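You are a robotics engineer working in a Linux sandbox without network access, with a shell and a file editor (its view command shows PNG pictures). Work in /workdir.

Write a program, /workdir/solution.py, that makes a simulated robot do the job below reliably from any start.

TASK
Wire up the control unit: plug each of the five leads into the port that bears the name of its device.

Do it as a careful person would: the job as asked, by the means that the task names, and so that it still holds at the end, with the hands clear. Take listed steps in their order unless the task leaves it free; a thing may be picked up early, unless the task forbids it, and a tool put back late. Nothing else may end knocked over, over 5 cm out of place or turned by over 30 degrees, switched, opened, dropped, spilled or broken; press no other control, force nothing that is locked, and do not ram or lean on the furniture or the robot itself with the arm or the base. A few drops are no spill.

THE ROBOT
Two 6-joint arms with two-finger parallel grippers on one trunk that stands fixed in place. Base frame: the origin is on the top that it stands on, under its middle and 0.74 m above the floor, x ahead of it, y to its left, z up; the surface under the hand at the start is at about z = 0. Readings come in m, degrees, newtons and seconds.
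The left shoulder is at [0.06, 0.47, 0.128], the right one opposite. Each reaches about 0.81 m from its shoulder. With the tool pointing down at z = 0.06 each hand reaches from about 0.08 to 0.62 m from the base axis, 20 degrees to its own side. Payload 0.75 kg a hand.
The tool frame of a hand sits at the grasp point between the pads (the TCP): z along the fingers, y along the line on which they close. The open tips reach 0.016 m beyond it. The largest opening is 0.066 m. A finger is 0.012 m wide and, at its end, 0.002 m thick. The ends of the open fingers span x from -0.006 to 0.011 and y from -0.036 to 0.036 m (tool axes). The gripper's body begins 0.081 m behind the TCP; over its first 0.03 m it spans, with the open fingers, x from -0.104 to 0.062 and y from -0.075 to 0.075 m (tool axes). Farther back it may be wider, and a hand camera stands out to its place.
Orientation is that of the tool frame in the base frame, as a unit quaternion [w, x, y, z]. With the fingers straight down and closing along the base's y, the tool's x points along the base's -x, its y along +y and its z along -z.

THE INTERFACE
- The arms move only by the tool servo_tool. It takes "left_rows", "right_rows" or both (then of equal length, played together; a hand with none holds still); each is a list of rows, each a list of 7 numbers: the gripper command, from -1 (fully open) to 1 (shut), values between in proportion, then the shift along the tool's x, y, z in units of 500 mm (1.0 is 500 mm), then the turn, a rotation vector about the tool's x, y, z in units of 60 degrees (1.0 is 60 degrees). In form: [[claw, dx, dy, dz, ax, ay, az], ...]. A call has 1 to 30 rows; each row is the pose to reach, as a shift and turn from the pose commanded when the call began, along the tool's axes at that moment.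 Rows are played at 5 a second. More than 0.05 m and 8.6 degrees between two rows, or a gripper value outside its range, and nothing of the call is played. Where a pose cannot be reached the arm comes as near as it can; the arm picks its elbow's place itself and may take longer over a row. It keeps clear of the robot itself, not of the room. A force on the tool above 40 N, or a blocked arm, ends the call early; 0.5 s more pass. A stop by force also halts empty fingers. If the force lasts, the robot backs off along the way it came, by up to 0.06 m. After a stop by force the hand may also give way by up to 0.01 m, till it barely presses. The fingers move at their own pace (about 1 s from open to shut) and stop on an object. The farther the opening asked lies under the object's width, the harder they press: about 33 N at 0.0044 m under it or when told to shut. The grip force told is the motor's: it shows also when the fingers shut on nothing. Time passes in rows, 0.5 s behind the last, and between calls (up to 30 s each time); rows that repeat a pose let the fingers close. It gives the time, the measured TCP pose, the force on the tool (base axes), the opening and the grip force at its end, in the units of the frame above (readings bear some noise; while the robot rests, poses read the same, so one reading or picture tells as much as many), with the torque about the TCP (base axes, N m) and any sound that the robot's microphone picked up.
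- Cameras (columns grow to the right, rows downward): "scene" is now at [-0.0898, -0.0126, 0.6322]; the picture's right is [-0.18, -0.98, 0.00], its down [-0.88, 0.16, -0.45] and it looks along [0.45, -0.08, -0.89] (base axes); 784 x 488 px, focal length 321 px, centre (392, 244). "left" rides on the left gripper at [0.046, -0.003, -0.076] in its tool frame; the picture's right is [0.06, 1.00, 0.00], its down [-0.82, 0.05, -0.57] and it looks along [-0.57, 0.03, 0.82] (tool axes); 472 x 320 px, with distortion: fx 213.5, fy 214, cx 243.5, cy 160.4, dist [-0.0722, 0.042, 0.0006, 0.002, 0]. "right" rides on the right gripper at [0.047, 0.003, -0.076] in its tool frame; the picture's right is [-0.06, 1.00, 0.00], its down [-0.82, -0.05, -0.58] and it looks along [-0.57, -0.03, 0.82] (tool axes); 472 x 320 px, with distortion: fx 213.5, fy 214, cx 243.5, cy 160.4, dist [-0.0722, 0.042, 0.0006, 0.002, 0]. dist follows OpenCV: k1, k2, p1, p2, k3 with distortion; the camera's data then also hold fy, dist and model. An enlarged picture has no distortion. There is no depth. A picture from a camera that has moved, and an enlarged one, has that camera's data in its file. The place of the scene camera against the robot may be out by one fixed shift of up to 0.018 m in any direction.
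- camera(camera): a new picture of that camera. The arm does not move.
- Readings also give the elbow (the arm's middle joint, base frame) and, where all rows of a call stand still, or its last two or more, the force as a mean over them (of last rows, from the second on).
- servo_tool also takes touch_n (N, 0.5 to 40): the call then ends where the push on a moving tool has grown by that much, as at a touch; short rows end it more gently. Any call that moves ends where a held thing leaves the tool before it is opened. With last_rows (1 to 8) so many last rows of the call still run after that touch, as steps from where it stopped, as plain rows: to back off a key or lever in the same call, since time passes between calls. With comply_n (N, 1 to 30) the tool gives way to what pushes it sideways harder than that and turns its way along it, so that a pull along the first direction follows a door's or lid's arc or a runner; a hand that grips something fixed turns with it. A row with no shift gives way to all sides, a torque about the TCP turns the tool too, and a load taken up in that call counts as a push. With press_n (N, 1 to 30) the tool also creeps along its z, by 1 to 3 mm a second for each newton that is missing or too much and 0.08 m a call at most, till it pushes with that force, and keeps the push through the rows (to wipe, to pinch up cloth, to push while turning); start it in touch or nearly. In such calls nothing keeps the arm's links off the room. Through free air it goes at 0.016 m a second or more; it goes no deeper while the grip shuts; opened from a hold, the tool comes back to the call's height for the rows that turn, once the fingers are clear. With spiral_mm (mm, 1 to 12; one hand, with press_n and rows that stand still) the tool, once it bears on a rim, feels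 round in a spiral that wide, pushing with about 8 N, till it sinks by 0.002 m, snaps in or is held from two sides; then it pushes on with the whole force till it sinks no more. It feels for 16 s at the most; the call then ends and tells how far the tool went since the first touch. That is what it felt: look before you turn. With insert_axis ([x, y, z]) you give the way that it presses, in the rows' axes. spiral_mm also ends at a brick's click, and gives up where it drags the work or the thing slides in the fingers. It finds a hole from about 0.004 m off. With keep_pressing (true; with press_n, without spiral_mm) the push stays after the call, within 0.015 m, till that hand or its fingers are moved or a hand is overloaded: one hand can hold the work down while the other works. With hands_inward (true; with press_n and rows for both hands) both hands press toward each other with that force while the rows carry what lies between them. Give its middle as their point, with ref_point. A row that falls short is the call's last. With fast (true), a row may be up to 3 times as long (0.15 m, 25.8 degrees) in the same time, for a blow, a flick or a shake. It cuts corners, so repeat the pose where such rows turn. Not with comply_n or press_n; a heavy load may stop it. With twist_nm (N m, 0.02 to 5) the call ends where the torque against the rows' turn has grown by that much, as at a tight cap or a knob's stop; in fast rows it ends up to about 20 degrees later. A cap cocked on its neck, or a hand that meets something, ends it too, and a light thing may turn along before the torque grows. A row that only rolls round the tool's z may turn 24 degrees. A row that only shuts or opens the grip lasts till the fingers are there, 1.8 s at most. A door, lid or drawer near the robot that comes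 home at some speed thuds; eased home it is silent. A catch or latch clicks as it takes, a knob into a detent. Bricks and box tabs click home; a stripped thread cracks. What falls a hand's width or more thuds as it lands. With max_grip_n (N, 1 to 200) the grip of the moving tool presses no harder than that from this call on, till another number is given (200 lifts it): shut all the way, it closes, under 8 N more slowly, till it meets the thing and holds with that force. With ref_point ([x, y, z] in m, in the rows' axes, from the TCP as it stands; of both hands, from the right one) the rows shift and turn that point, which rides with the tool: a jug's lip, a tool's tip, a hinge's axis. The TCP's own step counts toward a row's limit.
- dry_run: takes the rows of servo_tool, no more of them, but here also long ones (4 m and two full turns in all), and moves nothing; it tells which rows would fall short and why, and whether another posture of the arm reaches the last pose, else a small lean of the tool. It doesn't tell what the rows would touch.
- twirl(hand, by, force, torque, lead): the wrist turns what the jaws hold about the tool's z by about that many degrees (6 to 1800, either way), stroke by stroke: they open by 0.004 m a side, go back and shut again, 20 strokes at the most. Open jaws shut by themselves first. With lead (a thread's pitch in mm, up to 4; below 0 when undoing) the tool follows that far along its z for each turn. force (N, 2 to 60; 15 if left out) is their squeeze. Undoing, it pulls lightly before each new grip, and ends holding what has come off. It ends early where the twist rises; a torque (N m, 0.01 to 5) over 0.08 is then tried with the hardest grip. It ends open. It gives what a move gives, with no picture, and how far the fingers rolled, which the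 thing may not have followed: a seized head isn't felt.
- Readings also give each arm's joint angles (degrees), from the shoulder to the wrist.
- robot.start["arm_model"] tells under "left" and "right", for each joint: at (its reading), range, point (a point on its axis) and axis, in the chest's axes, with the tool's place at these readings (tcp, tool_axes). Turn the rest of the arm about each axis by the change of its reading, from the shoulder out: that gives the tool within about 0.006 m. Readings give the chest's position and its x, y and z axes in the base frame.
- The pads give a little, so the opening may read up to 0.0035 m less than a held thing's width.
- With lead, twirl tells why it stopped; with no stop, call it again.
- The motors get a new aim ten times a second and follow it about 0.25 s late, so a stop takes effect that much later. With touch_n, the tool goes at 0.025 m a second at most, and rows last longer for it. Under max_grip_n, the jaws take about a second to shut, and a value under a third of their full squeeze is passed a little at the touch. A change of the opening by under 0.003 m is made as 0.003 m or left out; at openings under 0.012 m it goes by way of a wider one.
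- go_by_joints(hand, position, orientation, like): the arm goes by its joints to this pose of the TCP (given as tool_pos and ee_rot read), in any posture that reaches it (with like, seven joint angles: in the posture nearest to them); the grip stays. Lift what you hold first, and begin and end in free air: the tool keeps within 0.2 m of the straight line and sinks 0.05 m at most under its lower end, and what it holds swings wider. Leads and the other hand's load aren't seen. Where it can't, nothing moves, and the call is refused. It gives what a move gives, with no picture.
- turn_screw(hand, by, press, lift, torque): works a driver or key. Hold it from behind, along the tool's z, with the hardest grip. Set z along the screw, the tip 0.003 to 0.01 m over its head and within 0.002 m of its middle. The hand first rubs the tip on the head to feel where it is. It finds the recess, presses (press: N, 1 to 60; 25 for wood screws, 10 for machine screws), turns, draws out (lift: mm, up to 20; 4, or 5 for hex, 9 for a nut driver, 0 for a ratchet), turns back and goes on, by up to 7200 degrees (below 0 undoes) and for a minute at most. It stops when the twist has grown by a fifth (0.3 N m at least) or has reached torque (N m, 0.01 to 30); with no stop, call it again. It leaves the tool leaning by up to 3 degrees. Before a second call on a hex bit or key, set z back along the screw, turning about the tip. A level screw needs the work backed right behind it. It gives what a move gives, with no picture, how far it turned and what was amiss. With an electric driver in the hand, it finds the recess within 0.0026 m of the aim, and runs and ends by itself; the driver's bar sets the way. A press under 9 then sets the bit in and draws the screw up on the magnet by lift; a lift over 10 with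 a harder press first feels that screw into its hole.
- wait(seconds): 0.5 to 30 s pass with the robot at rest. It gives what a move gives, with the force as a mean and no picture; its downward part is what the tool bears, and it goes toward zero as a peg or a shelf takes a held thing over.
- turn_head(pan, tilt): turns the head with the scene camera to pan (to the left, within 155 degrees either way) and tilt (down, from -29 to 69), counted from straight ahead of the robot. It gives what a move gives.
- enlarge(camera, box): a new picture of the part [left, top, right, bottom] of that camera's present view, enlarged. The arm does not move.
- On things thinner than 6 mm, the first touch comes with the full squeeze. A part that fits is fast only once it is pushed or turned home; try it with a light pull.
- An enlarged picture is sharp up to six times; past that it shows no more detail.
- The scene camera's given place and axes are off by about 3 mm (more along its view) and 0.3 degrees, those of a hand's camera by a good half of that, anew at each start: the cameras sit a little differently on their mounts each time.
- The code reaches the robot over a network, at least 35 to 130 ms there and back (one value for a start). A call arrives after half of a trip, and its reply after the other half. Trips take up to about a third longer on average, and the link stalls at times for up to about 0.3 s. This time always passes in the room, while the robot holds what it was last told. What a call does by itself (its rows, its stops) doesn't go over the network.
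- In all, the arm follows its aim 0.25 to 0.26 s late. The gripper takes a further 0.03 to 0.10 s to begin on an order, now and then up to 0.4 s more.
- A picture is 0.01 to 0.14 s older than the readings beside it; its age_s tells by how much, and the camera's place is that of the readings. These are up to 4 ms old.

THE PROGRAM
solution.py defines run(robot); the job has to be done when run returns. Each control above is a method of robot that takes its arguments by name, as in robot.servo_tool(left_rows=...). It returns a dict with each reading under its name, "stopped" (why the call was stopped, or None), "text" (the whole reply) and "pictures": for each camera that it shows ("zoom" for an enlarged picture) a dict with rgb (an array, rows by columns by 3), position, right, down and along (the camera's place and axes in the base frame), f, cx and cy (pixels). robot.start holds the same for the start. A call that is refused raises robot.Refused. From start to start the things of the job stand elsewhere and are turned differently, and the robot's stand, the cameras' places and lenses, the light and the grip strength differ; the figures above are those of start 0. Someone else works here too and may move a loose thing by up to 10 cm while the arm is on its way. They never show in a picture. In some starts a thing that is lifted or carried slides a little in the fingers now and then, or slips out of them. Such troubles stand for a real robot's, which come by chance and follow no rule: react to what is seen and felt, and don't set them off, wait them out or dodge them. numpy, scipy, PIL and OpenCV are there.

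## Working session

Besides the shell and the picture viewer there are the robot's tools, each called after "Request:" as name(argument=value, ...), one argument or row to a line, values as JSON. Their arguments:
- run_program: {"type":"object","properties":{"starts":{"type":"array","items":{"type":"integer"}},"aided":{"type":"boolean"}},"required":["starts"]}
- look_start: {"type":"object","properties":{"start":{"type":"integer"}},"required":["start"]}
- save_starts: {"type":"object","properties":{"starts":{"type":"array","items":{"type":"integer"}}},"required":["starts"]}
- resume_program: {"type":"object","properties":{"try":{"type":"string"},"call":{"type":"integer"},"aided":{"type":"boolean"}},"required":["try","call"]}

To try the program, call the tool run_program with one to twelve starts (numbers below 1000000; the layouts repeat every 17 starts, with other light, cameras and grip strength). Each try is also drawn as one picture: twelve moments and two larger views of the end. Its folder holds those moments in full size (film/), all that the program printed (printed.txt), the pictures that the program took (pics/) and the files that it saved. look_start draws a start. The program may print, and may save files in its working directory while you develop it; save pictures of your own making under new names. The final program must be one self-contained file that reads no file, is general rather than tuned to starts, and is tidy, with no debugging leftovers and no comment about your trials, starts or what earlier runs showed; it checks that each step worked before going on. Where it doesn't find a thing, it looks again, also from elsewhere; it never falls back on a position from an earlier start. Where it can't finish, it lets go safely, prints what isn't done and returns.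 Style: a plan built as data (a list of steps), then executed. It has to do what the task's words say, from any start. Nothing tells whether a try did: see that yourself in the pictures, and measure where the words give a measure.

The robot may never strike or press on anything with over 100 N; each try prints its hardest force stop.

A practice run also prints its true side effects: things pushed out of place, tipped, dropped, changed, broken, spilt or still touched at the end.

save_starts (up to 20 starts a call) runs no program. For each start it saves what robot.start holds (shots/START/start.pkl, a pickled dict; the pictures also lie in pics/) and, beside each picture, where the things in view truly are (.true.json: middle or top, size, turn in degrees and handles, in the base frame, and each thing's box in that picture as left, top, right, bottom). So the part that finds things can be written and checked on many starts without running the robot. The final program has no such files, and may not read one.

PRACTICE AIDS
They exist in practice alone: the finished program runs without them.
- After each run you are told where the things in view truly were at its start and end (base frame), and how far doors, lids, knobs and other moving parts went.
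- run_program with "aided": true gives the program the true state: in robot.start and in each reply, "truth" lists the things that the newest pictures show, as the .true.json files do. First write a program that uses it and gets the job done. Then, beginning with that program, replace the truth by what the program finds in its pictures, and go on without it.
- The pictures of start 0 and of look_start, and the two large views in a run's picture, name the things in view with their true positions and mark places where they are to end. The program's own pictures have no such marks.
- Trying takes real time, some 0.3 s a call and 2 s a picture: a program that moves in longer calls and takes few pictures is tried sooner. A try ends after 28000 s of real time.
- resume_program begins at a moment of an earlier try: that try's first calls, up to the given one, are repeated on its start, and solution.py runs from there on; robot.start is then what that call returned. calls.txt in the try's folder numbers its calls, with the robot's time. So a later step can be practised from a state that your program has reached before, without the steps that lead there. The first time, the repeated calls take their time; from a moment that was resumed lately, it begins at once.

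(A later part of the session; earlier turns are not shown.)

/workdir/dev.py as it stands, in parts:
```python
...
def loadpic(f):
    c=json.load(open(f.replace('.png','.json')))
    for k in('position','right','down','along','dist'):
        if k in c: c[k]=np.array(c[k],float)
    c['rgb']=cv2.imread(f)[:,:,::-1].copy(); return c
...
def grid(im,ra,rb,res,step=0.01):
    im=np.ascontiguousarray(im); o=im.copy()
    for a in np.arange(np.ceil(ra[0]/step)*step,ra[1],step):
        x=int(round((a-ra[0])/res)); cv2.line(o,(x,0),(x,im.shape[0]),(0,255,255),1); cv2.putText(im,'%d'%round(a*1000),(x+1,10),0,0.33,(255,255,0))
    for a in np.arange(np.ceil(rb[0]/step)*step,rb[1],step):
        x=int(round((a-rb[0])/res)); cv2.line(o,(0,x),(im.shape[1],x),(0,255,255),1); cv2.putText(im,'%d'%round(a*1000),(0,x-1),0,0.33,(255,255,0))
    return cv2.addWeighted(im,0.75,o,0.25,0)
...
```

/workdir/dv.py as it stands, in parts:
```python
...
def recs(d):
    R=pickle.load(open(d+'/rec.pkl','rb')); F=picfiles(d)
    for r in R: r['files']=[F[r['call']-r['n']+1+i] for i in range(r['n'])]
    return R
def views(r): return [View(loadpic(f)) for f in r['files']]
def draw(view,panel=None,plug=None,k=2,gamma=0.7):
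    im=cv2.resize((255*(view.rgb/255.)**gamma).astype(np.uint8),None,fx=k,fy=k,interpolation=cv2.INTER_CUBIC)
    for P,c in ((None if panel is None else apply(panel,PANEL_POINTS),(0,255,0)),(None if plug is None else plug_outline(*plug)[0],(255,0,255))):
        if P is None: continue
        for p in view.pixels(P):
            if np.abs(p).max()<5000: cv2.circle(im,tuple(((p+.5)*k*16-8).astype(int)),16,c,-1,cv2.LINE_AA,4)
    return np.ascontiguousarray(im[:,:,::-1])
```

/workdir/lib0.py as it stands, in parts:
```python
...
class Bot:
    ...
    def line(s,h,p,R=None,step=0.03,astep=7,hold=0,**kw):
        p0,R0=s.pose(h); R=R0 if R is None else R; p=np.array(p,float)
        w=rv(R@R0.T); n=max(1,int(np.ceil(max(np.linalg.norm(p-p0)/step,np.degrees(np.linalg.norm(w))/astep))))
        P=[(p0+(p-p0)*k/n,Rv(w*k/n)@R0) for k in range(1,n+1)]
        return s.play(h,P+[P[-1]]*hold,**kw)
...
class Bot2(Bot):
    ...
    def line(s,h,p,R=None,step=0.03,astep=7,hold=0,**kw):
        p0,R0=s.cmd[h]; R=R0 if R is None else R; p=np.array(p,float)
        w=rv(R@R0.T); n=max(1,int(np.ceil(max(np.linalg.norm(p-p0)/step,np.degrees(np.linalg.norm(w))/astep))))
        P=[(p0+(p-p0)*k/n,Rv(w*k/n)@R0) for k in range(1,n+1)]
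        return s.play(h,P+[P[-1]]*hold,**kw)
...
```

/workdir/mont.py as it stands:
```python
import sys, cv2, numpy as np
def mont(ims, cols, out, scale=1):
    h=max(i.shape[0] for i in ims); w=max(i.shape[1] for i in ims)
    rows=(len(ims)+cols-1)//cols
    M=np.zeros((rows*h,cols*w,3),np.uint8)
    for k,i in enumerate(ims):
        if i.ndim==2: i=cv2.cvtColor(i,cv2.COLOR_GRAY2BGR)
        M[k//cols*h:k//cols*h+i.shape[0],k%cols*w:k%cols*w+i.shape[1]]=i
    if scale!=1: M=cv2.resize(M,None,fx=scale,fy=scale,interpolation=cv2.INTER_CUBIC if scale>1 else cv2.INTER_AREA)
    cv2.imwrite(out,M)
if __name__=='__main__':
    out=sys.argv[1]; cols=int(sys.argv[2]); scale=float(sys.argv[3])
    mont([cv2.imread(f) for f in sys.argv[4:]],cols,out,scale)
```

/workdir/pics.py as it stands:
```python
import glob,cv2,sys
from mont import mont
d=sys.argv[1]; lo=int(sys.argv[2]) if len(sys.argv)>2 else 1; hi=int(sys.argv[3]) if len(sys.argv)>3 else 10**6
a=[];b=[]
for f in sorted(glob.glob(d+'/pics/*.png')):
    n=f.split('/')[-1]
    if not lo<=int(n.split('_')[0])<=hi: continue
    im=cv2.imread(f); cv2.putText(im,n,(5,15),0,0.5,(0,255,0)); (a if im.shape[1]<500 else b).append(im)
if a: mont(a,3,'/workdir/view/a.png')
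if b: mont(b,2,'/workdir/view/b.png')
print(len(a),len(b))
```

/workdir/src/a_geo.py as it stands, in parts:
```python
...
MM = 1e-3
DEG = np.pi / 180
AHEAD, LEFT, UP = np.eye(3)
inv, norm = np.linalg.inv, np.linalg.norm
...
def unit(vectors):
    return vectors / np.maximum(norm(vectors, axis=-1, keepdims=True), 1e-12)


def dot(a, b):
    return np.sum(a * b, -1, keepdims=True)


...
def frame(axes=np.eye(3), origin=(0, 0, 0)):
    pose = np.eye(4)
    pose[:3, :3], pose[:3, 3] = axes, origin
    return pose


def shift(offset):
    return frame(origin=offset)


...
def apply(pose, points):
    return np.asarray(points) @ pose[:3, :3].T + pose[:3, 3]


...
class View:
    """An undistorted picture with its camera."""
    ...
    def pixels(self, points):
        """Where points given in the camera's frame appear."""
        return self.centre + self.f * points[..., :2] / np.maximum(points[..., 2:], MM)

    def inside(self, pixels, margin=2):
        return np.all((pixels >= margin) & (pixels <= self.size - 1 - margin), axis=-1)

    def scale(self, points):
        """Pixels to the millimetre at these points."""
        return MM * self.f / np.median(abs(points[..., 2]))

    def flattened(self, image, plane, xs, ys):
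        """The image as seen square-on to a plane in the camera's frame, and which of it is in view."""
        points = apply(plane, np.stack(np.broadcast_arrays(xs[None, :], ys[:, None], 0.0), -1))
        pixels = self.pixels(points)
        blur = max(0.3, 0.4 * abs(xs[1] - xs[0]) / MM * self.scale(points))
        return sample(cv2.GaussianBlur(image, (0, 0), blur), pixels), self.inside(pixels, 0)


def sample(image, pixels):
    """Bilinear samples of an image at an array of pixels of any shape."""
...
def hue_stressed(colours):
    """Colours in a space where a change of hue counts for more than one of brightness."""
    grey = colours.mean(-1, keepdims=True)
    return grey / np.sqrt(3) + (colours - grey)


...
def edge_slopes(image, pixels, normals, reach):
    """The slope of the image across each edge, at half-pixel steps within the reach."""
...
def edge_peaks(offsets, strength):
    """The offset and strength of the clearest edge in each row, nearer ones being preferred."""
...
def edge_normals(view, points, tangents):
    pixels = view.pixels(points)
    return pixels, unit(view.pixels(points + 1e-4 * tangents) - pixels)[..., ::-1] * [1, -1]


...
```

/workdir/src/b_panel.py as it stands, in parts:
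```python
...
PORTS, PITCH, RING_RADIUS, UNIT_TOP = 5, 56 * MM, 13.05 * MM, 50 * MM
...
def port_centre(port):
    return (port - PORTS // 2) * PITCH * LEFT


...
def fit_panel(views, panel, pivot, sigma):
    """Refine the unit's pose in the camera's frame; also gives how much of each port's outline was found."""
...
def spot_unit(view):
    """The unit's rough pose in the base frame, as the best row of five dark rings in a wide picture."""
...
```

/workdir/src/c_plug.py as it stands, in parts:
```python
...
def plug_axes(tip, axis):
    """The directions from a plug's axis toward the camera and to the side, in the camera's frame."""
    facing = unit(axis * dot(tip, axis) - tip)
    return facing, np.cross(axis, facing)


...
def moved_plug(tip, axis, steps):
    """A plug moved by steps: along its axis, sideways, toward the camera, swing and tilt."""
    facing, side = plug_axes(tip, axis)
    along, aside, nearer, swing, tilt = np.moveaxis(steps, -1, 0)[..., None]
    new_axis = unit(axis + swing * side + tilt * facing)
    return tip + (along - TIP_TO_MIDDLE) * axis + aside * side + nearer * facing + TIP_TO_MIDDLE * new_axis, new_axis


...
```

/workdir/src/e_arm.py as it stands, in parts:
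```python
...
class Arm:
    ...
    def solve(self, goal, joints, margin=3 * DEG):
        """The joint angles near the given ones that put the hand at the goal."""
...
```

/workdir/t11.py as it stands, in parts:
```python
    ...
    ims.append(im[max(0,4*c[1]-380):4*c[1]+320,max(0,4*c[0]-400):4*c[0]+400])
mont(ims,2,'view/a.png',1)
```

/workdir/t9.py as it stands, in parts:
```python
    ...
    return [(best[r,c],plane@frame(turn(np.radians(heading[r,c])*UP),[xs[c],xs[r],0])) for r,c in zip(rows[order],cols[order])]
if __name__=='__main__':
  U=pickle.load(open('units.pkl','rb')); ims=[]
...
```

```bash
cd /workdir && cat > t13.py <<'E'
from dv import *
# truth depth of the tip from the inserted state; barrel width from zooms in several intensity domains
def width(view,tip,axis,dom):
    img={'log':view.colour,'srgb':view.rgb/128,'lin':(view.rgb/128)**2.2}[dom]
    out=[]
    facing,side=plug_axes(tip,axis)
    for sign in(-1,1):
        back=np.linspace(2.8,9,24)[:,None]*MM; r=4.4*MM; lean=-r/dot(tip,facing)
        P=tip-back*axis+r*(facing*lean+sign*side*np.sqrt(1-lean**2))
        px,n=edge_normals(view,P,np.tile(axis,(24,1)))
        o,s=edge_slopes(img.astype(np.float32),px,n,5)
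        off,lev=edge_peaks(o,norm(s,axis=-1))
        outward=np.sign(np.sum(n*(px-view.pixels(tip-back*axis)),1))
        good=lev>np.median(lev)
        out.append(np.median((off*outward)[good])/view.scale(P))
    return 4.4+np.mean(out)
res=[]
for d in sorted(glob.glob('runs/010_*')):
    R=recs(d)
    for nm in dict.fromkeys(r['name'] for r in R):
        Q=[r for r in R if r['name']==nm]
        ks=[]
        for r in Q:
            o=apply(inv(r['seen']),r['tip'])-port_centre(r['port'])
            if -7.6*MM<o[2]<-3.5*MM and r['n']==1:
                ray=r['seen'][:3,:3].T@r['tip']; ks.append(1-(o[:2]@ray[:2])/(ray[:2]@ray[:2])); z=r['tip'][2]
        if not ks: continue
        depth=z*np.median(ks)
        row=[]
        for r in Q[:3]:
            v=views(r)[1]
            row.append([width(v,r['tip'],r['axis'],dom)*(depth-(r['tip'][2]-depth)*0.0)/r['tip'][2] for dom in('log','srgb','lin')])
        print(d[-7:],nm,'depth %.1f'%(depth*1e3),np.array(row).T.round(3).tolist()); res.append(np.mean(row,0))
res=np.array(res); print(res.mean(0),res.std(0)/4.4*92)
E
python3 t13.py
```

```text
_start0 white depth 91.8 [[4.464, 4.415, 4.428], [4.444, 4.435, 4.444], [4.463, 4.456, 4.468]]
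_start0 orange depth 94.8 [[4.5, 4.464, 4.473], [4.486, 4.478, 4.485], [4.502, 4.492, 4.499]]
_start0 blue depth 94.3 [[4.484, 4.49, 4.483], [4.488, 4.497, 4.492], [4.501, 4.512, 4.506]]
_start0 grey depth 94.9 [[4.542, 4.499, 4.49], [4.52, 4.509, 4.498], [4.538, 4.523, 4.516]]
start19 yellow depth 98.3 [[4.533, 4.512, 4.505], [4.527, 4.52, 4.515], [4.518, 4.531, 4.526]]
start19 orange depth 94.8 [[4.456, 4.554, 4.442], [4.469, 4.611, 4.457], [4.477, 4.56, 4.476]]
start19 blue depth 93.6 [[4.482, 4.435, 4.437], [4.452, 4.452, 4.453], [4.472, 4.467, 4.467]]
start23 white depth 96.3 [[4.493, 4.476, 4.488], [4.487, 4.48, 4.482], [4.491, 4.491, 4.489]]
start23 orange depth 96.3 [[4.493, 4.498, 4.485], [4.497, 4.492, 4.495], [4.505, 4.505, 4.505]]
start23 blue depth 97.1 [[4.483, 4.491, 4.494], [4.493, 4.501, 4.504], [4.508, 4.513, 4.515]]
start23 grey depth 96.7 [[4.503, 4.5, 4.523], [4.51, 4.508, 4.505], [4.519, 4.52, 4.512]]
start33 yellow depth 98.7 [[4.473, 4.482, 4.466], [4.49, 4.499, 4.486], [4.51, 4.519, 4.512]]
start33 orange depth 98.8 [[4.467, 4.465, 4.468], [4.487, 4.486, 4.486], [4.503, 4.506, 4.503]]
start33 blue depth 98.7 [[4.475, 4.49, 4.476], [4.495, 4.511, 4.492], [4.515, 4.535, 4.515]]
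[4.48 4.49 4.5 ] [0.44 0.44 0.38]
```

```bash
cd /workdir && cat > t14.py <<'E'
from dv import *
# bundle adjustment of the plug's profile
names='r_tip s_ch r_bar r_front s_front r_body s_body s_tap r_rear s_rear r_b0 r_b1 s_end'.split()
S0=np.array([3.2,1.9,4.5,8.6,12,9.45,13,40,7,46,5,3.5,56.])
SS=np.array([.4,.4,.003,.5,.5,.3,.5,1.5,.5,1.5,.3,.3,2.])
def shape(S):
    r_tip,s_ch,r_bar,r_front,s_front,r_body,s_body,s_tap,r_rear,s_rear,r_b0,r_b1,s_end=S
    lin=lambda a,b,t:tuple(np.array(a)+t*(np.array(b)-np.array(a)))
    sides=[((2.8,r_bar),(9.2,r_bar),14),(lin((0,r_tip),(s_ch,r_bar),.35),lin((0,r_tip),(s_ch,r_bar),.65),2),((14,r_body),(16,r_body),2),((33,r_body),(39,r_body),4),
       (lin((s_tap,r_body),(s_rear,r_rear),.2),lin((s_tap,r_body),(s_rear,r_rear),.8),4),(lin((s_rear,r_b0),(s_end,r_b1),.2),lin((s_rear,r_b0),(s_end,r_b1),.85),8)]
    rims=[(0,r_tip,1.0,9),(s_ch,r_bar,1.1,9),(s_front,r_front,1.1,13),(s_body,r_body,1.1,13),(s_rear,r_rear,0.9,9),(s_end,r_b1,0.7,5)]
    return sides,rims
def outline(tip,axis,S):
    sides,rims=shape(S); facing,side=plug_axes(tip,axis); P=[];T=[];K=[]
    for near,far,count in sides:
        back,radius=np.linspace(near,far,count).T[...,None]*MM
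        slope=(far[1]-near[1])/(far[0]-near[0])
        lean=np.clip((radius+slope*(dot(tip,axis)-back))/-dot(tip,facing),-1,1)
        for sign in(-1,1):
            radial=facing*lean+sign*side*np.sqrt(1-lean**2)
            P.append(tip-back*axis+radius*radial); T.append(unit(-axis+slope*radial)); K+=[len(P)]*count
    for back,radius,arc,count in rims:
        a=np.linspace(-arc,arc,count)[:,None]; radial=np.cos(a)*facing+np.sin(a)*side
        P.append(tip-back*MM*axis+radius*MM*radial); T.append(np.cross(axis,radial)); K+=[len(P)]*count
    return np.vstack(P),np.vstack(T),np.array(K)
def cases():
  out=[]
  for d in sorted(glob.glob('runs/010_*')):
    R=recs(d)
    for nm in dict.fromkeys(r['name'] for r in R):
        Q=[r for r in R if r['name']==nm]; ks=[]
        for r in Q:
            o=apply(inv(r['seen']),r['tip'])-port_centre(r['port'])
            if -7.6*MM<o[2]<-3.5*MM and r['n']==1:
                ray=r['seen'][:3,:3].T@r['tip']; ks.append(1-(o[:2]@ray[:2])/(ray[:2]@ray[:2])); z=r['tip'][2]
        if ks:
            r=Q[2]; depth=z*np.median(ks); tip=r['tip']*depth/r['tip'][2]; rear=r['tip']-0.046*r['axis']; rear=rear*(1-(depth/r['tip'][2]-1))
            out.append(dict(d=d,nm=nm,v=views(r),tip=tip,axis=unit(tip-rear),depth=depth))
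  return out
if __name__=='__main__':
  C=cases(); S=S0.copy()
  for it,reach in enumerate((0.5,0.5,0.4,0.3,0.3,0.25,0.25)):
    n=len(C); H=np.zeros((13+5*n,)*2); g=np.zeros(13+5*n); stats={}
    for i,c in enumerate(C):
        f=lambda x:outline(*moved_plug(c['tip'],c['axis'],x[13:]),S+x[:13])
        P,T,K=f(np.zeros(18)); eps=np.r_[[1e-2]*13,[1e-5]*5]; M=np.array([f(e)[0] for e in np.diag(eps)])
        idx=np.r_[np.arange(13),13+5*i+np.arange(5)]; left=np.ones(len(P),bool)
        for v in c['v'][::-1]:
            px,nr=edge_normals(v,P,T); sh=v.inside(px,3)&left; left&=~sh; per=v.scale(P)
            o,s=edge_slopes(v.rgb,px[sh],nr[sh],max(2,np.ceil(reach*per)))
            st=norm(hue_stressed(s/(sample(cv2.blur(v.rgb,(5,5)),px[sh])[:,None]+12)),axis=-1)
            off,lev=edge_peaks(o,st); J=(np.sum((v.pixels(M[:,sh])-px[sh])*nr[sh],-1)/eps[:,None]).T
            sc=0.4 if it>3 else 0.8
            w=np.clip((lev-0.03)/0.15,0,1)/(1+(off/sc/1.5)**2)**2/sc**2
            H[np.ix_(idx,idx)]+=J.T@(w[:,None]*J); g[idx]+=J.T@(w*off)
            for k in np.unique(K[sh]): stats.setdefault(k,[]).append((np.mean((w*sc**2)[K[sh]==k])))
        j=np.zeros(18); j[13:]=[(moved_plug(c['tip'],c['axis'],1e-5*e)[0][2]-c['tip'][2])/1e-5 for e in np.eye(5)]
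        H[np.ix_(idx,idx)]+=np.outer(j,j)/(0.4*MM)**2; g[idx]+=j*(c['depth']-c['tip'][2])/(0.4*MM)**2
        H[idx[13:],idx[13:]]+=1/np.array([3*MM,3*MM,3*MM,.05,.05])**2
    H[:13,:13]+=np.diag(SS**-2.); g[:13]+=(S0-S)/SS**2
    x=np.linalg.solve(H,g); S=S+x[:13]
    for i,c in enumerate(C): c['tip'],c['axis']=moved_plug(c['tip'],c['axis'],x[13+5*i:18+5*i])
    print(S.round(2))
  print(np.sqrt(np.diag(inv(H)))[:13]); print(names); print({int(k):round(float(np.mean(v)),2) for k,v in sorted(stats.items())})
  for c in C: print(c['d'][-7:],c['nm'],c['tip']*1e3,'%.1f'%((c['tip'][2]-c['depth'])*1e3),c['axis'][[0,2]]/DEG)
  ims=[]
  for c in C[1::3]:
    v=c['v'][0]; im=draw(v,k=5); P=v.pixels(outline(c['tip'],c['axis'],S)[0])
    for p in P: cv2.circle(im,tuple(((p+.5)*5*16-8).astype(int)),20,(255,0,255),-1,cv2.LINE_AA,4)
    m=(P.mean(0)*5).astype(int); ims.append(im[m[1]-380:m[1]+520,m[0]-180:m[0]+180])
  mont(ims,5,'view/a.png')
E
python3 t14.py
```

```text
[ 3.36  1.78  4.5   8.81 12.06  9.42 12.77 39.97  6.84 46.12  4.84  3.43 55.96]
[ 3.37  1.78  4.5   8.83 12.18  9.4  12.67 39.96  6.79 46.18  4.8   3.41 55.97]
[ 3.38  1.79  4.5   8.76 12.25  9.38 12.61 39.95  6.77 46.19  4.79  3.4  55.96]
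[ 3.39  1.79  4.5   8.71 12.28  9.37 12.58 39.96  6.75 46.2   4.78  3.4  55.95]
[ 3.36  1.8   4.5   8.66 12.23  9.37 12.52 40.04  6.77 46.2   4.79  3.41 55.99]
[ 3.35  1.8   4.5   8.62 12.18  9.37 12.48 40.09  6.78 46.19  4.8   3.43 56.03]
[ 3.34  1.8   4.5   8.6  12.16  9.37 12.45 40.12  6.8  46.19  4.81  3.43 56.05]
[0.03 0.02 0.   0.05 0.05 0.01 0.03 0.12 0.05 0.04 0.03 0.03 0.06]
['r_tip', 's_ch', 'r_bar', 'r_front', 's_front', 'r_body', 's_body', 's_tap', 'r_rear', 's_rear', 'r_b0', 'r_b1', 's_end']
{1: 0.74, 2: 0.81, 3: 0.58, 4: 0.63, 5: 0.14, 6: 0.34, 7: 0.64, 8: 0.64, 9: 0.6, 10: 0.83, 11: 0.88, 12: 0.9, 13: 0.67, 14: 0.44, 15: 0.56, 16: 0.33, 17: 0.51, 18: 0.76}
_start0 white [ -1.42 -38.57  92.45] 0.6 [-2.9   3.78]
_start0 orange [  3.52 -35.7   95.06] 0.2 [3.99 2.16]
_start0 blue [  3.47 -38.27  93.86] -0.4 [3.4  3.75]
_start0 grey [  2.94 -36.5   94.91] -0.0 [2.06 2.49]
start19 yellow [ -1.06 -40.09  98.91] 0.6 [-3.09 10.12]
start19 orange [  2.23 -35.84  95.1 ] 0.3 [3.11 1.83]
start19 blue [  2.35 -36.29  93.72] 0.2 [3.29 0.87]
start23 white [  1.01 -34.08  96.32] 0.0 [2.71 3.05]
start23 orange [  1.25 -33.45  96.33] 0.1 [3.56 2.51]
start23 blue [  1.5  -34.99  97.05] -0.1 [3.76 3.24]
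start23 grey [  1.04 -35.    96.49] -0.2 [2.65 2.35]
start33 yellow [ -1.54 -37.26  98.71] -0.0 [-4.01  2.22]
start33 orange [ -1.32 -36.79  98.99] 0.2 [-3.46  2.7 ]
start33 blue [ -1.06 -37.14  98.67] 0.0 [-2.72  2.67]
```

View /workdir/view/a.png

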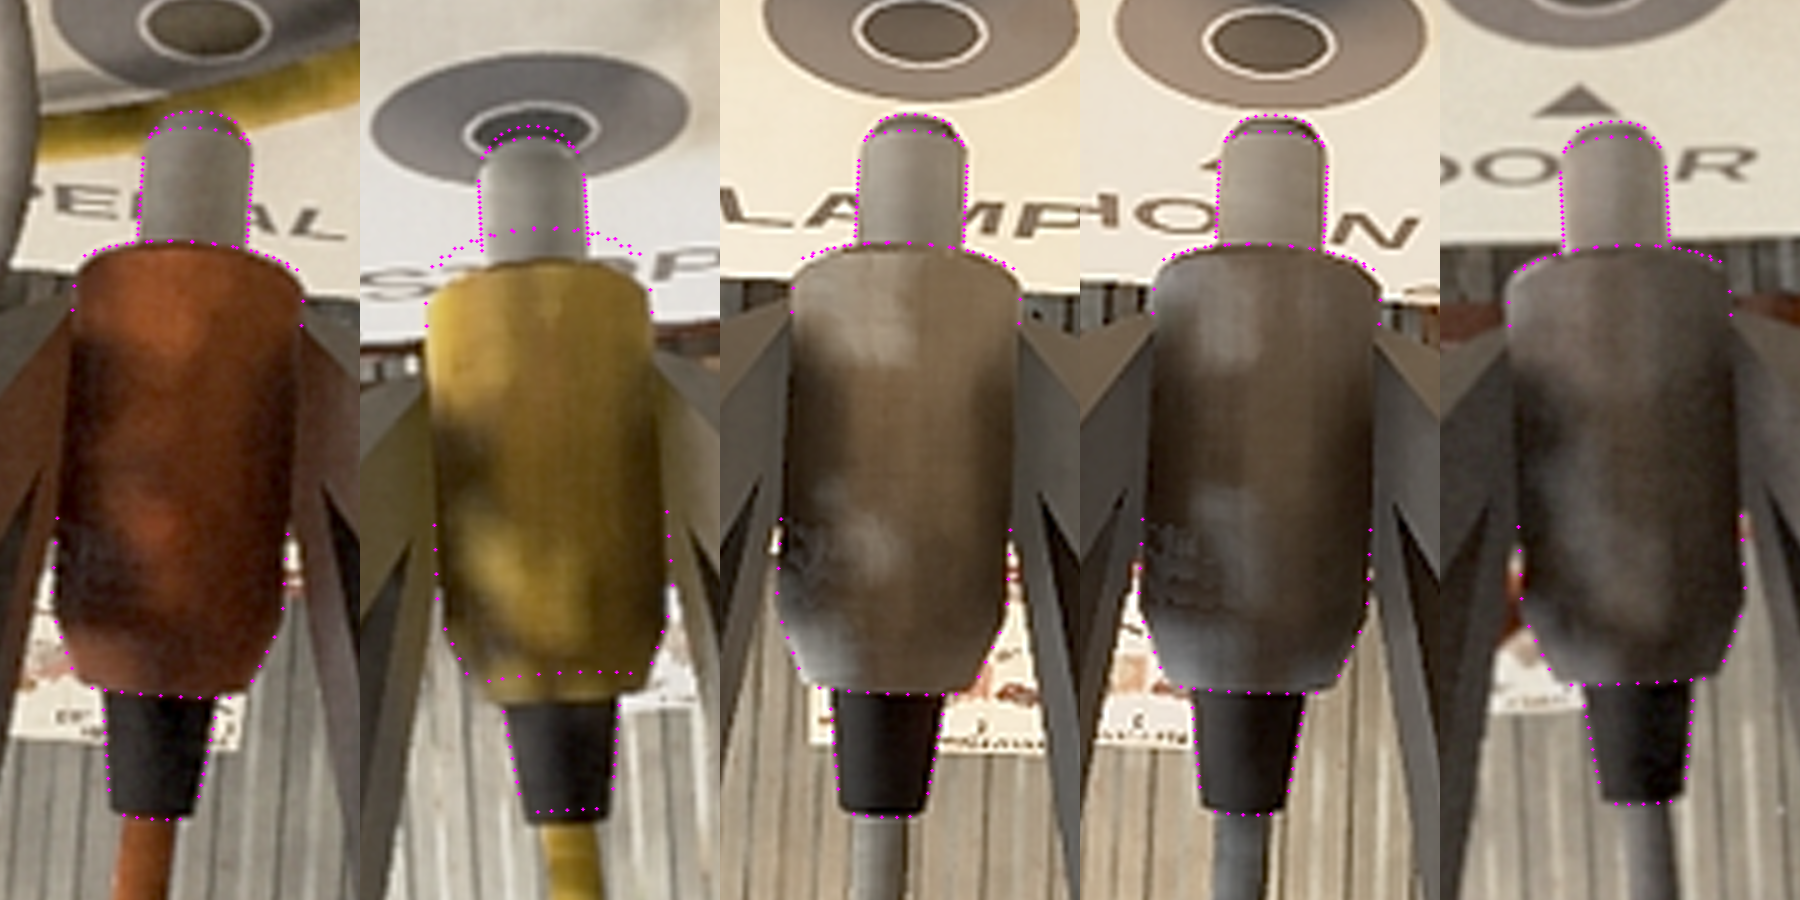

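```bash
cd /workdir && cat > t15.py <<'E'
from dv import *
L=[]
for d in sorted(glob.glob('runs/010_*')):
    R=recs(d)
    for i,r in enumerate(R):
        o=apply(inv(r['seen']),r['tip'])-port_centre(r['port'])
        if o[2]>1*MM and i and R[i-1]['name']==r['name']:
            L.append(np.r_[(r['aim']-r['joints'])/DEG,(r['joints']-R[i-1]['joints'])/DEG,r['joints']/DEG,r['side']=='left'])
L=np.array(L); print(len(L))
import matplotlib; matplotlib.use('Agg'); import matplotlib.pyplot as plt
fig,ax=plt.subplots(2,3,figsize=(15,8))
for j,a in enumerate(ax.ravel()):
    a.scatter(L[:,6+j],L[:,j],c=L[:,12+j],s=12,cmap='jet'); a.set_title(f'joint {j}'); a.grid(); a.set_xlim(-2.5,2.5)
plt.tight_layout(); plt.savefig('view/a.png',dpi=90)
E
python3 t15.py 2>&1 | tail -3
```

```text
    import matplotlib; matplotlib.use('Agg'); import matplotlib.pyplot as plt
    ^^^^^^^^^^^^^^^^^
ModuleNotFoundError: No module named 'matplotlib'
```

```bash
cd /workdir && cat > plot.py <<'E'
import cv2,numpy as np
def scatter(x,y,c=None,title='',xl=None,yl=None,w=460,h=340):
    im=np.full((h,w,3),255,np.uint8); x=np.asarray(x); y=np.asarray(y)
    xl=xl or (x.min(),x.max()); yl=yl or (y.min(),y.max())
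    X=lambda v:int(40+(v-xl[0])/(xl[1]-xl[0]+1e-9)*(w-50)); Y=lambda v:int(h-25-(v-yl[0])/(yl[1]-yl[0]+1e-9)*(h-45))
    def ticks(a,b):
        s=10**np.floor(np.log10((b-a)/2.5)); s*=[1,2,5][int((b-a)/s>8)+int((b-a)/s>16)]; return np.arange(np.ceil(a/s)*s,b,s)
    for t in ticks(*xl): cv2.line(im,(X(t),20),(X(t),h-25),(220,220,220)); cv2.putText(im,'%g'%round(t,3),(X(t)-10,h-8),0,0.38,(0,0,0))
    for t in ticks(*yl): cv2.line(im,(40,Y(t)),(w-10,Y(t)),(220,220,220)); cv2.putText(im,'%g'%round(t,3),(2,Y(t)+4),0,0.38,(0,0,0))
    if c is None: col=[(200,0,0)]*len(x)
    else:
        c=np.asarray(c,float); col=cv2.applyColorMap((255*(c-c.min())/(np.ptp(c)+1e-9)).astype(np.uint8)[:,None],cv2.COLORMAP_JET)[:,0].tolist()
    for a,b,k in zip(x,y,col): cv2.circle(im,(X(a),Y(b)),2,tuple(k),-1)
    cv2.putText(im,title,(45,14),0,0.5,(0,0,0)); return im
E
sed -i '/^import matplotlib/,$d' t15.py && cat >> t15.py <<'E'
from plot import scatter
mont([scatter(L[:,6+j],L[:,j],L[:,12+j],f'lag vs move, joint {j}',(-2.5,2.5)) for j in range(6)],3,'view/a.png')
E
python3 t15.py
```

```text
61
```

View /workdir/view/a.png

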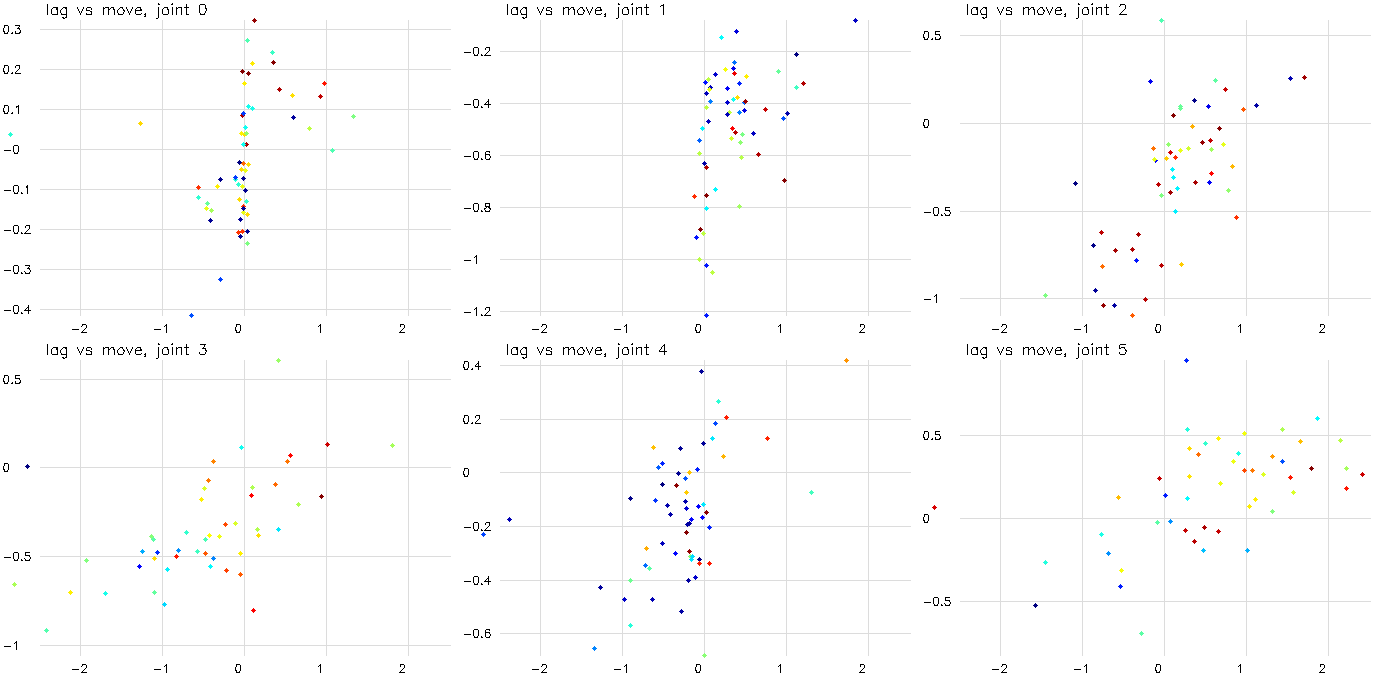

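```bash
cd /workdir && ls runs/007_start17/pics | head -40; cat runs/007_start17/calls.txt | cut -c1-150 | head -30; python3 pics.py runs/007_start17
```

```text
000_left.json
000_left.png
000_right.json
000_right.png
000_scene.json
000_scene.png
004_scene.json
004_scene.png
005_zoom.json
005_zoom.png
006_zoom.json
006_zoom.png
007_zoom.json
007_zoom.png
008_zoom.json
008_zoom.png
1 2.4 s servo_tool
2 5.5 s servo_tool
3 5.6 s camera
4 5.7 s enlarge
5 5.7 s enlarge
6 5.8 s enlarge
7 5.9 s enlarge
0 5
```

View /workdir/view/b.png

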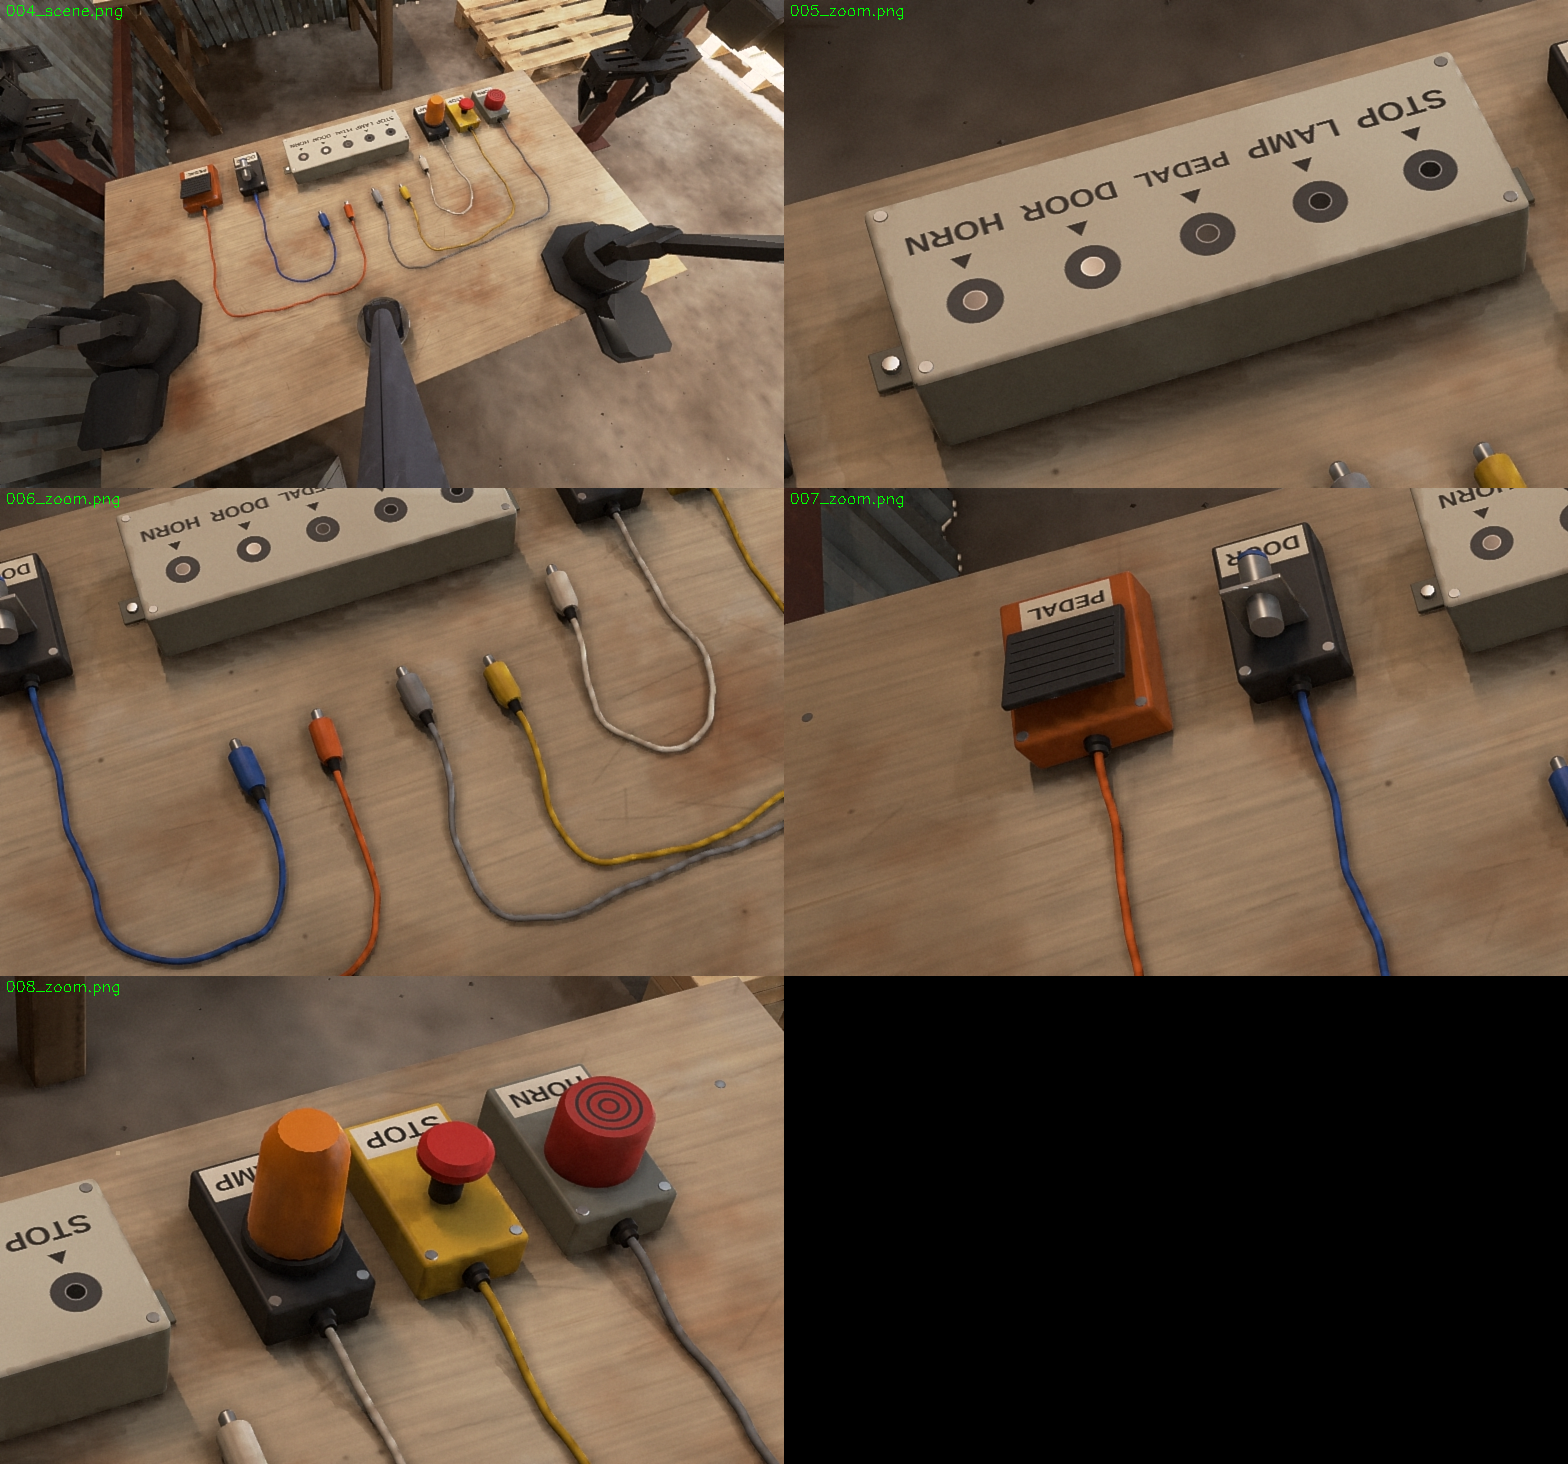

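View /workdir/view/a.png

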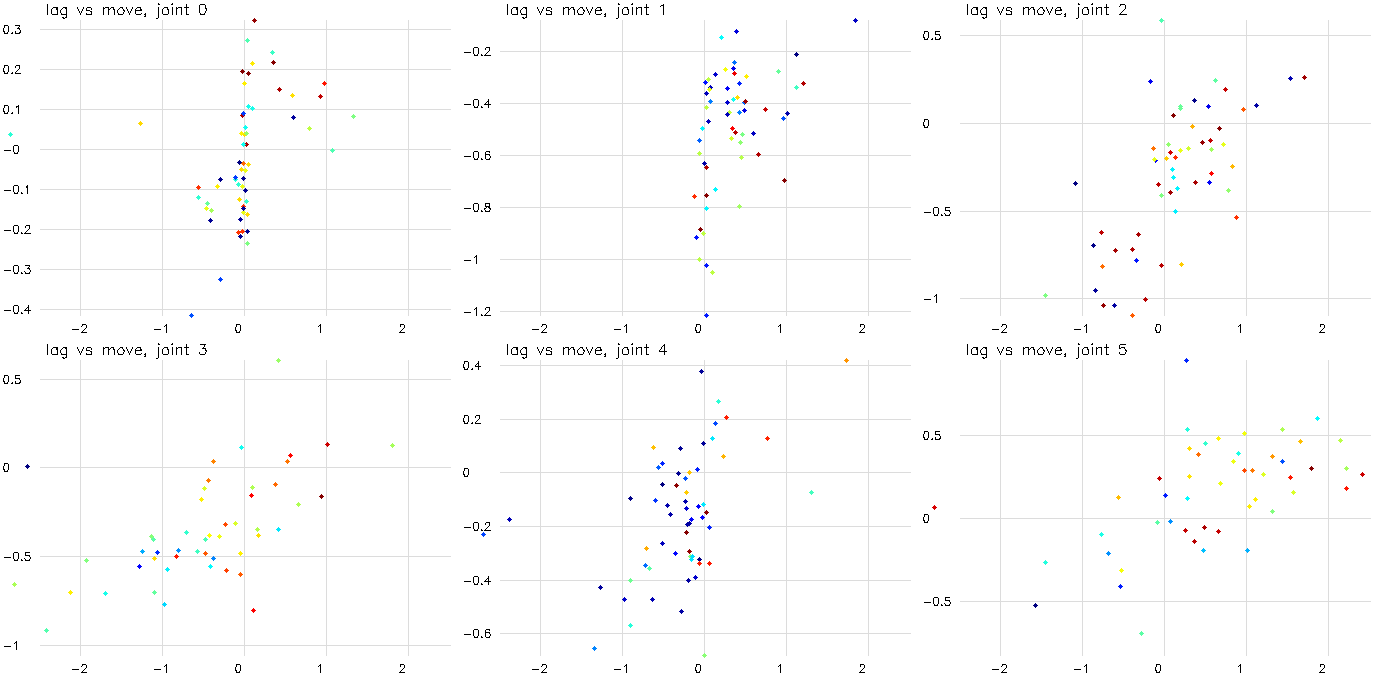

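```bash
cd /workdir && cat > src/d_names.py <<'E'
# ---------------------------------------------------------------- the names
# A device's label is read by comparing it with the names that the unit bears.

INK_STEP, LABEL_HEIGHT = 0.5 * MM, 30 * MM


def ink(view, plane, xs, ys):
    """How much darker than their light ground the thin strokes on a plane are."""
    grey, shown = view.flattened(view.grey, plane, xs, ys)
    ground = cv2.morphologyEx(grey, cv2.MORPH_CLOSE, np.ones((11, 11)))
    lightest = cv2.dilate(ground, np.ones((41, 41)))
    return cv2.GaussianBlur((1 - np.exp(grey - ground)) * np.exp(ground - lightest) * shown, (0, 0), 1.0)


def port_names(view, panel, margin=0.0):
    """Pictures of the ports' names, given the unit's pose in the camera's frame."""
    xs = np.arange(33 * MM - margin, 51 * MM + margin, INK_STEP)
    ys = np.arange(-26 * MM - margin, 26 * MM + margin, INK_STEP)
    return [ink(view, panel @ shift(port_centre(port)), xs, ys) for port in range(PORTS)]


def likeness(strokes, name):
    """How like the name each place is; bare places score nothing."""
    faint = np.random.default_rng(0).normal(0, 0.04, strokes.shape).astype(np.float32)
    return cv2.matchTemplate(strokes + faint, name, cv2.TM_CCOEFF_NORMED)


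Label = namedtuple("Label", "score port place")


def spot_labels(view, panel, side, names):
    """Places on one side of the unit that look like a port's name; places are in the unit's frame."""
    xs, ys = np.arange(-0.02, 0.12, INK_STEP), side * np.arange(0.16, 0.5, INK_STEP)[::side]
    strokes = ink(view, panel @ shift((LABEL_HEIGHT - UNIT_TOP) * UP), xs, ys)
    labels = []
    for port, name in enumerate(names):
        for size in np.arange(0.7, 1.25, 0.04):
            sized = cv2.resize(name, None, fx=size, fy=size, interpolation=cv2.INTER_LINEAR)
            scores = likeness(strokes, sized)
            along = scores.max(1)
            for row in np.flatnonzero((along == ndimage.maximum_filter1d(along, 41)) & (along > 0.3)):
                place = xs[scores[row].argmax() + sized.shape[1] // 2], ys[row + sized.shape[0] // 2], 0
                labels.append(Label(along[row], port, np.array(place)))
    return labels


def settle_labels(labels):
    """The best label for each port, no two of them in one place; the clearest come first."""
    chosen = []
    for label in sorted(labels, key=lambda label: -label.score):
        if all(label.port != other.port and norm(label.place - other.place) > 45 * MM for other in chosen):
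            chosen.append(label)
    return chosen


def lead_tint(view, panel, label):
    """The colour, against the table's, of the lead that leaves a device at the end opposite its label."""
    xs, ys = np.arange(-0.17, -0.115, MM), np.arange(-0.045, 0.045, MM)
    colour, _ = view.flattened(view.colour, panel @ shift(label.place + (2 * MM - UNIT_TOP) * UP), xs, ys)
    tint = colour - ndimage.median_filter(colour, (21, 1, 1))
    strength = norm(hue_stressed(ndimage.uniform_filter1d(tint, 3, axis=0)), axis=-1)
    total, trail = strength[:, 0], []
    for column in strength.T[1:]:
        options = np.stack([np.roll(total, step) for step in (-1, 0, 1)])
        trail.append(options.argmax(0) - 1)
        total = options.max(0) + column
    rows = [np.argmax(total * (abs(ys) < 18 * MM))]
    for steps in trail[::-1]:
        rows.append((rows[-1] - steps[rows[-1]]) % len(ys))
    return np.median(tint[rows[::-1], np.arange(len(xs))], 0)


E
cat > t16.py <<'E'
from dv import *
ims=[]
for n in range(17,29):
    d=f'runs/007_start{n}/pics/'; V={k:View(loadpic(glob.glob(d+f'00{k}_*.png')[0])) for k in range(4,9)}
    rough=spot_unit(V[4]); seen=inv(V[5].pose)@rough
    seen,sh=fit_panel([V[5]],seen,seen[:3,3],np.repeat([10*MM,1*DEG],3)); names=port_names(V[5],seen)
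    t=time.time(); L=spot_labels(V[7],seen,1,names)+spot_labels(V[8],seen,-1,names); C=settle_labels(L); t=time.time()-t
    s=''
    for c in sorted(C,key=lambda c:c.port):
        rival=max([l.score for l in L if (l.port==c.port)!=(norm(l.place-c.place)<0.03)],default=0)
        s+=f' |{c.score:.2f}/{rival:.2f} {c.place[0]*1e3:.0f},{c.place[1]*1e3:.0f} '+str(lead_tint(V[7 if c.place[1]>0 else 8],seen,c))
    print(n,'%.1f'%t,s)
    if n<21:
        xs=np.arange(0.01,0.09,INK_STEP); ims.append(np.hstack([ink(V[k],seen@shift(-.02*UP),xs,sd*np.arange(0.16,0.5,INK_STEP)[::sd]).T for k,sd in((8,-1),(7,1))]+[np.pad(np.vstack([x.T for x in names[:4]]),((0,16),(0,0)))]))
cv2.imwrite('view/a.png',np.clip(np.vstack(ims)*400,0,255))
E
python3 t16.py
```

```text
17 1.6  |0.88/0.61 63,-327 [-0.19 -0.27 -1.15] |0.65/0.55 63,-238 [-0.53 -0.51 -0.46] |0.97/0.64 63,369 [ 0.21 -0.25 -0.76] |0.79/0.65 63,249 [-0.82 -0.25  0.37] |0.82/0.65 63,-416 [-0.59 -0.55 -0.52]
18 1.5  |0.87/0.61 63,-327 [-0.16 -0.27 -1.21] |0.59/0.55 63,-238 [-0.43 -0.41 -0.36] |0.96/0.64 63,369 [ 0.2  -0.25 -0.76] |0.82/0.65 63,249 [-0.77 -0.18  0.45] |0.80/0.65 63,-416 [-0.6  -0.58 -0.54]
19 1.5  |0.84/0.61 63,-328 [-0.03 -0.15 -1.1 ] |0.41/0.56 63,-239 [0.19 0.25 0.29] |0.97/0.64 63,368 [ 0.22 -0.23 -0.81] |0.86/0.68 63,249 [-0.74 -0.15  0.46] |0.77/0.68 63,-417 [-0.52 -0.44 -0.4 ]Traceback (most recent call last):
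  File "/workdir/t16.py", line 4, in <module>
    d=f'runs/007_start{n}/pics/'; V={k:View(loadpic(glob.glob(d+f'00{k}_*.png')[0])) for k in range(4,9)}
                                                    ~~~~~~~~~~~~~~~~~~~~~~~~~~~^^^
IndexError: list index out of range
```

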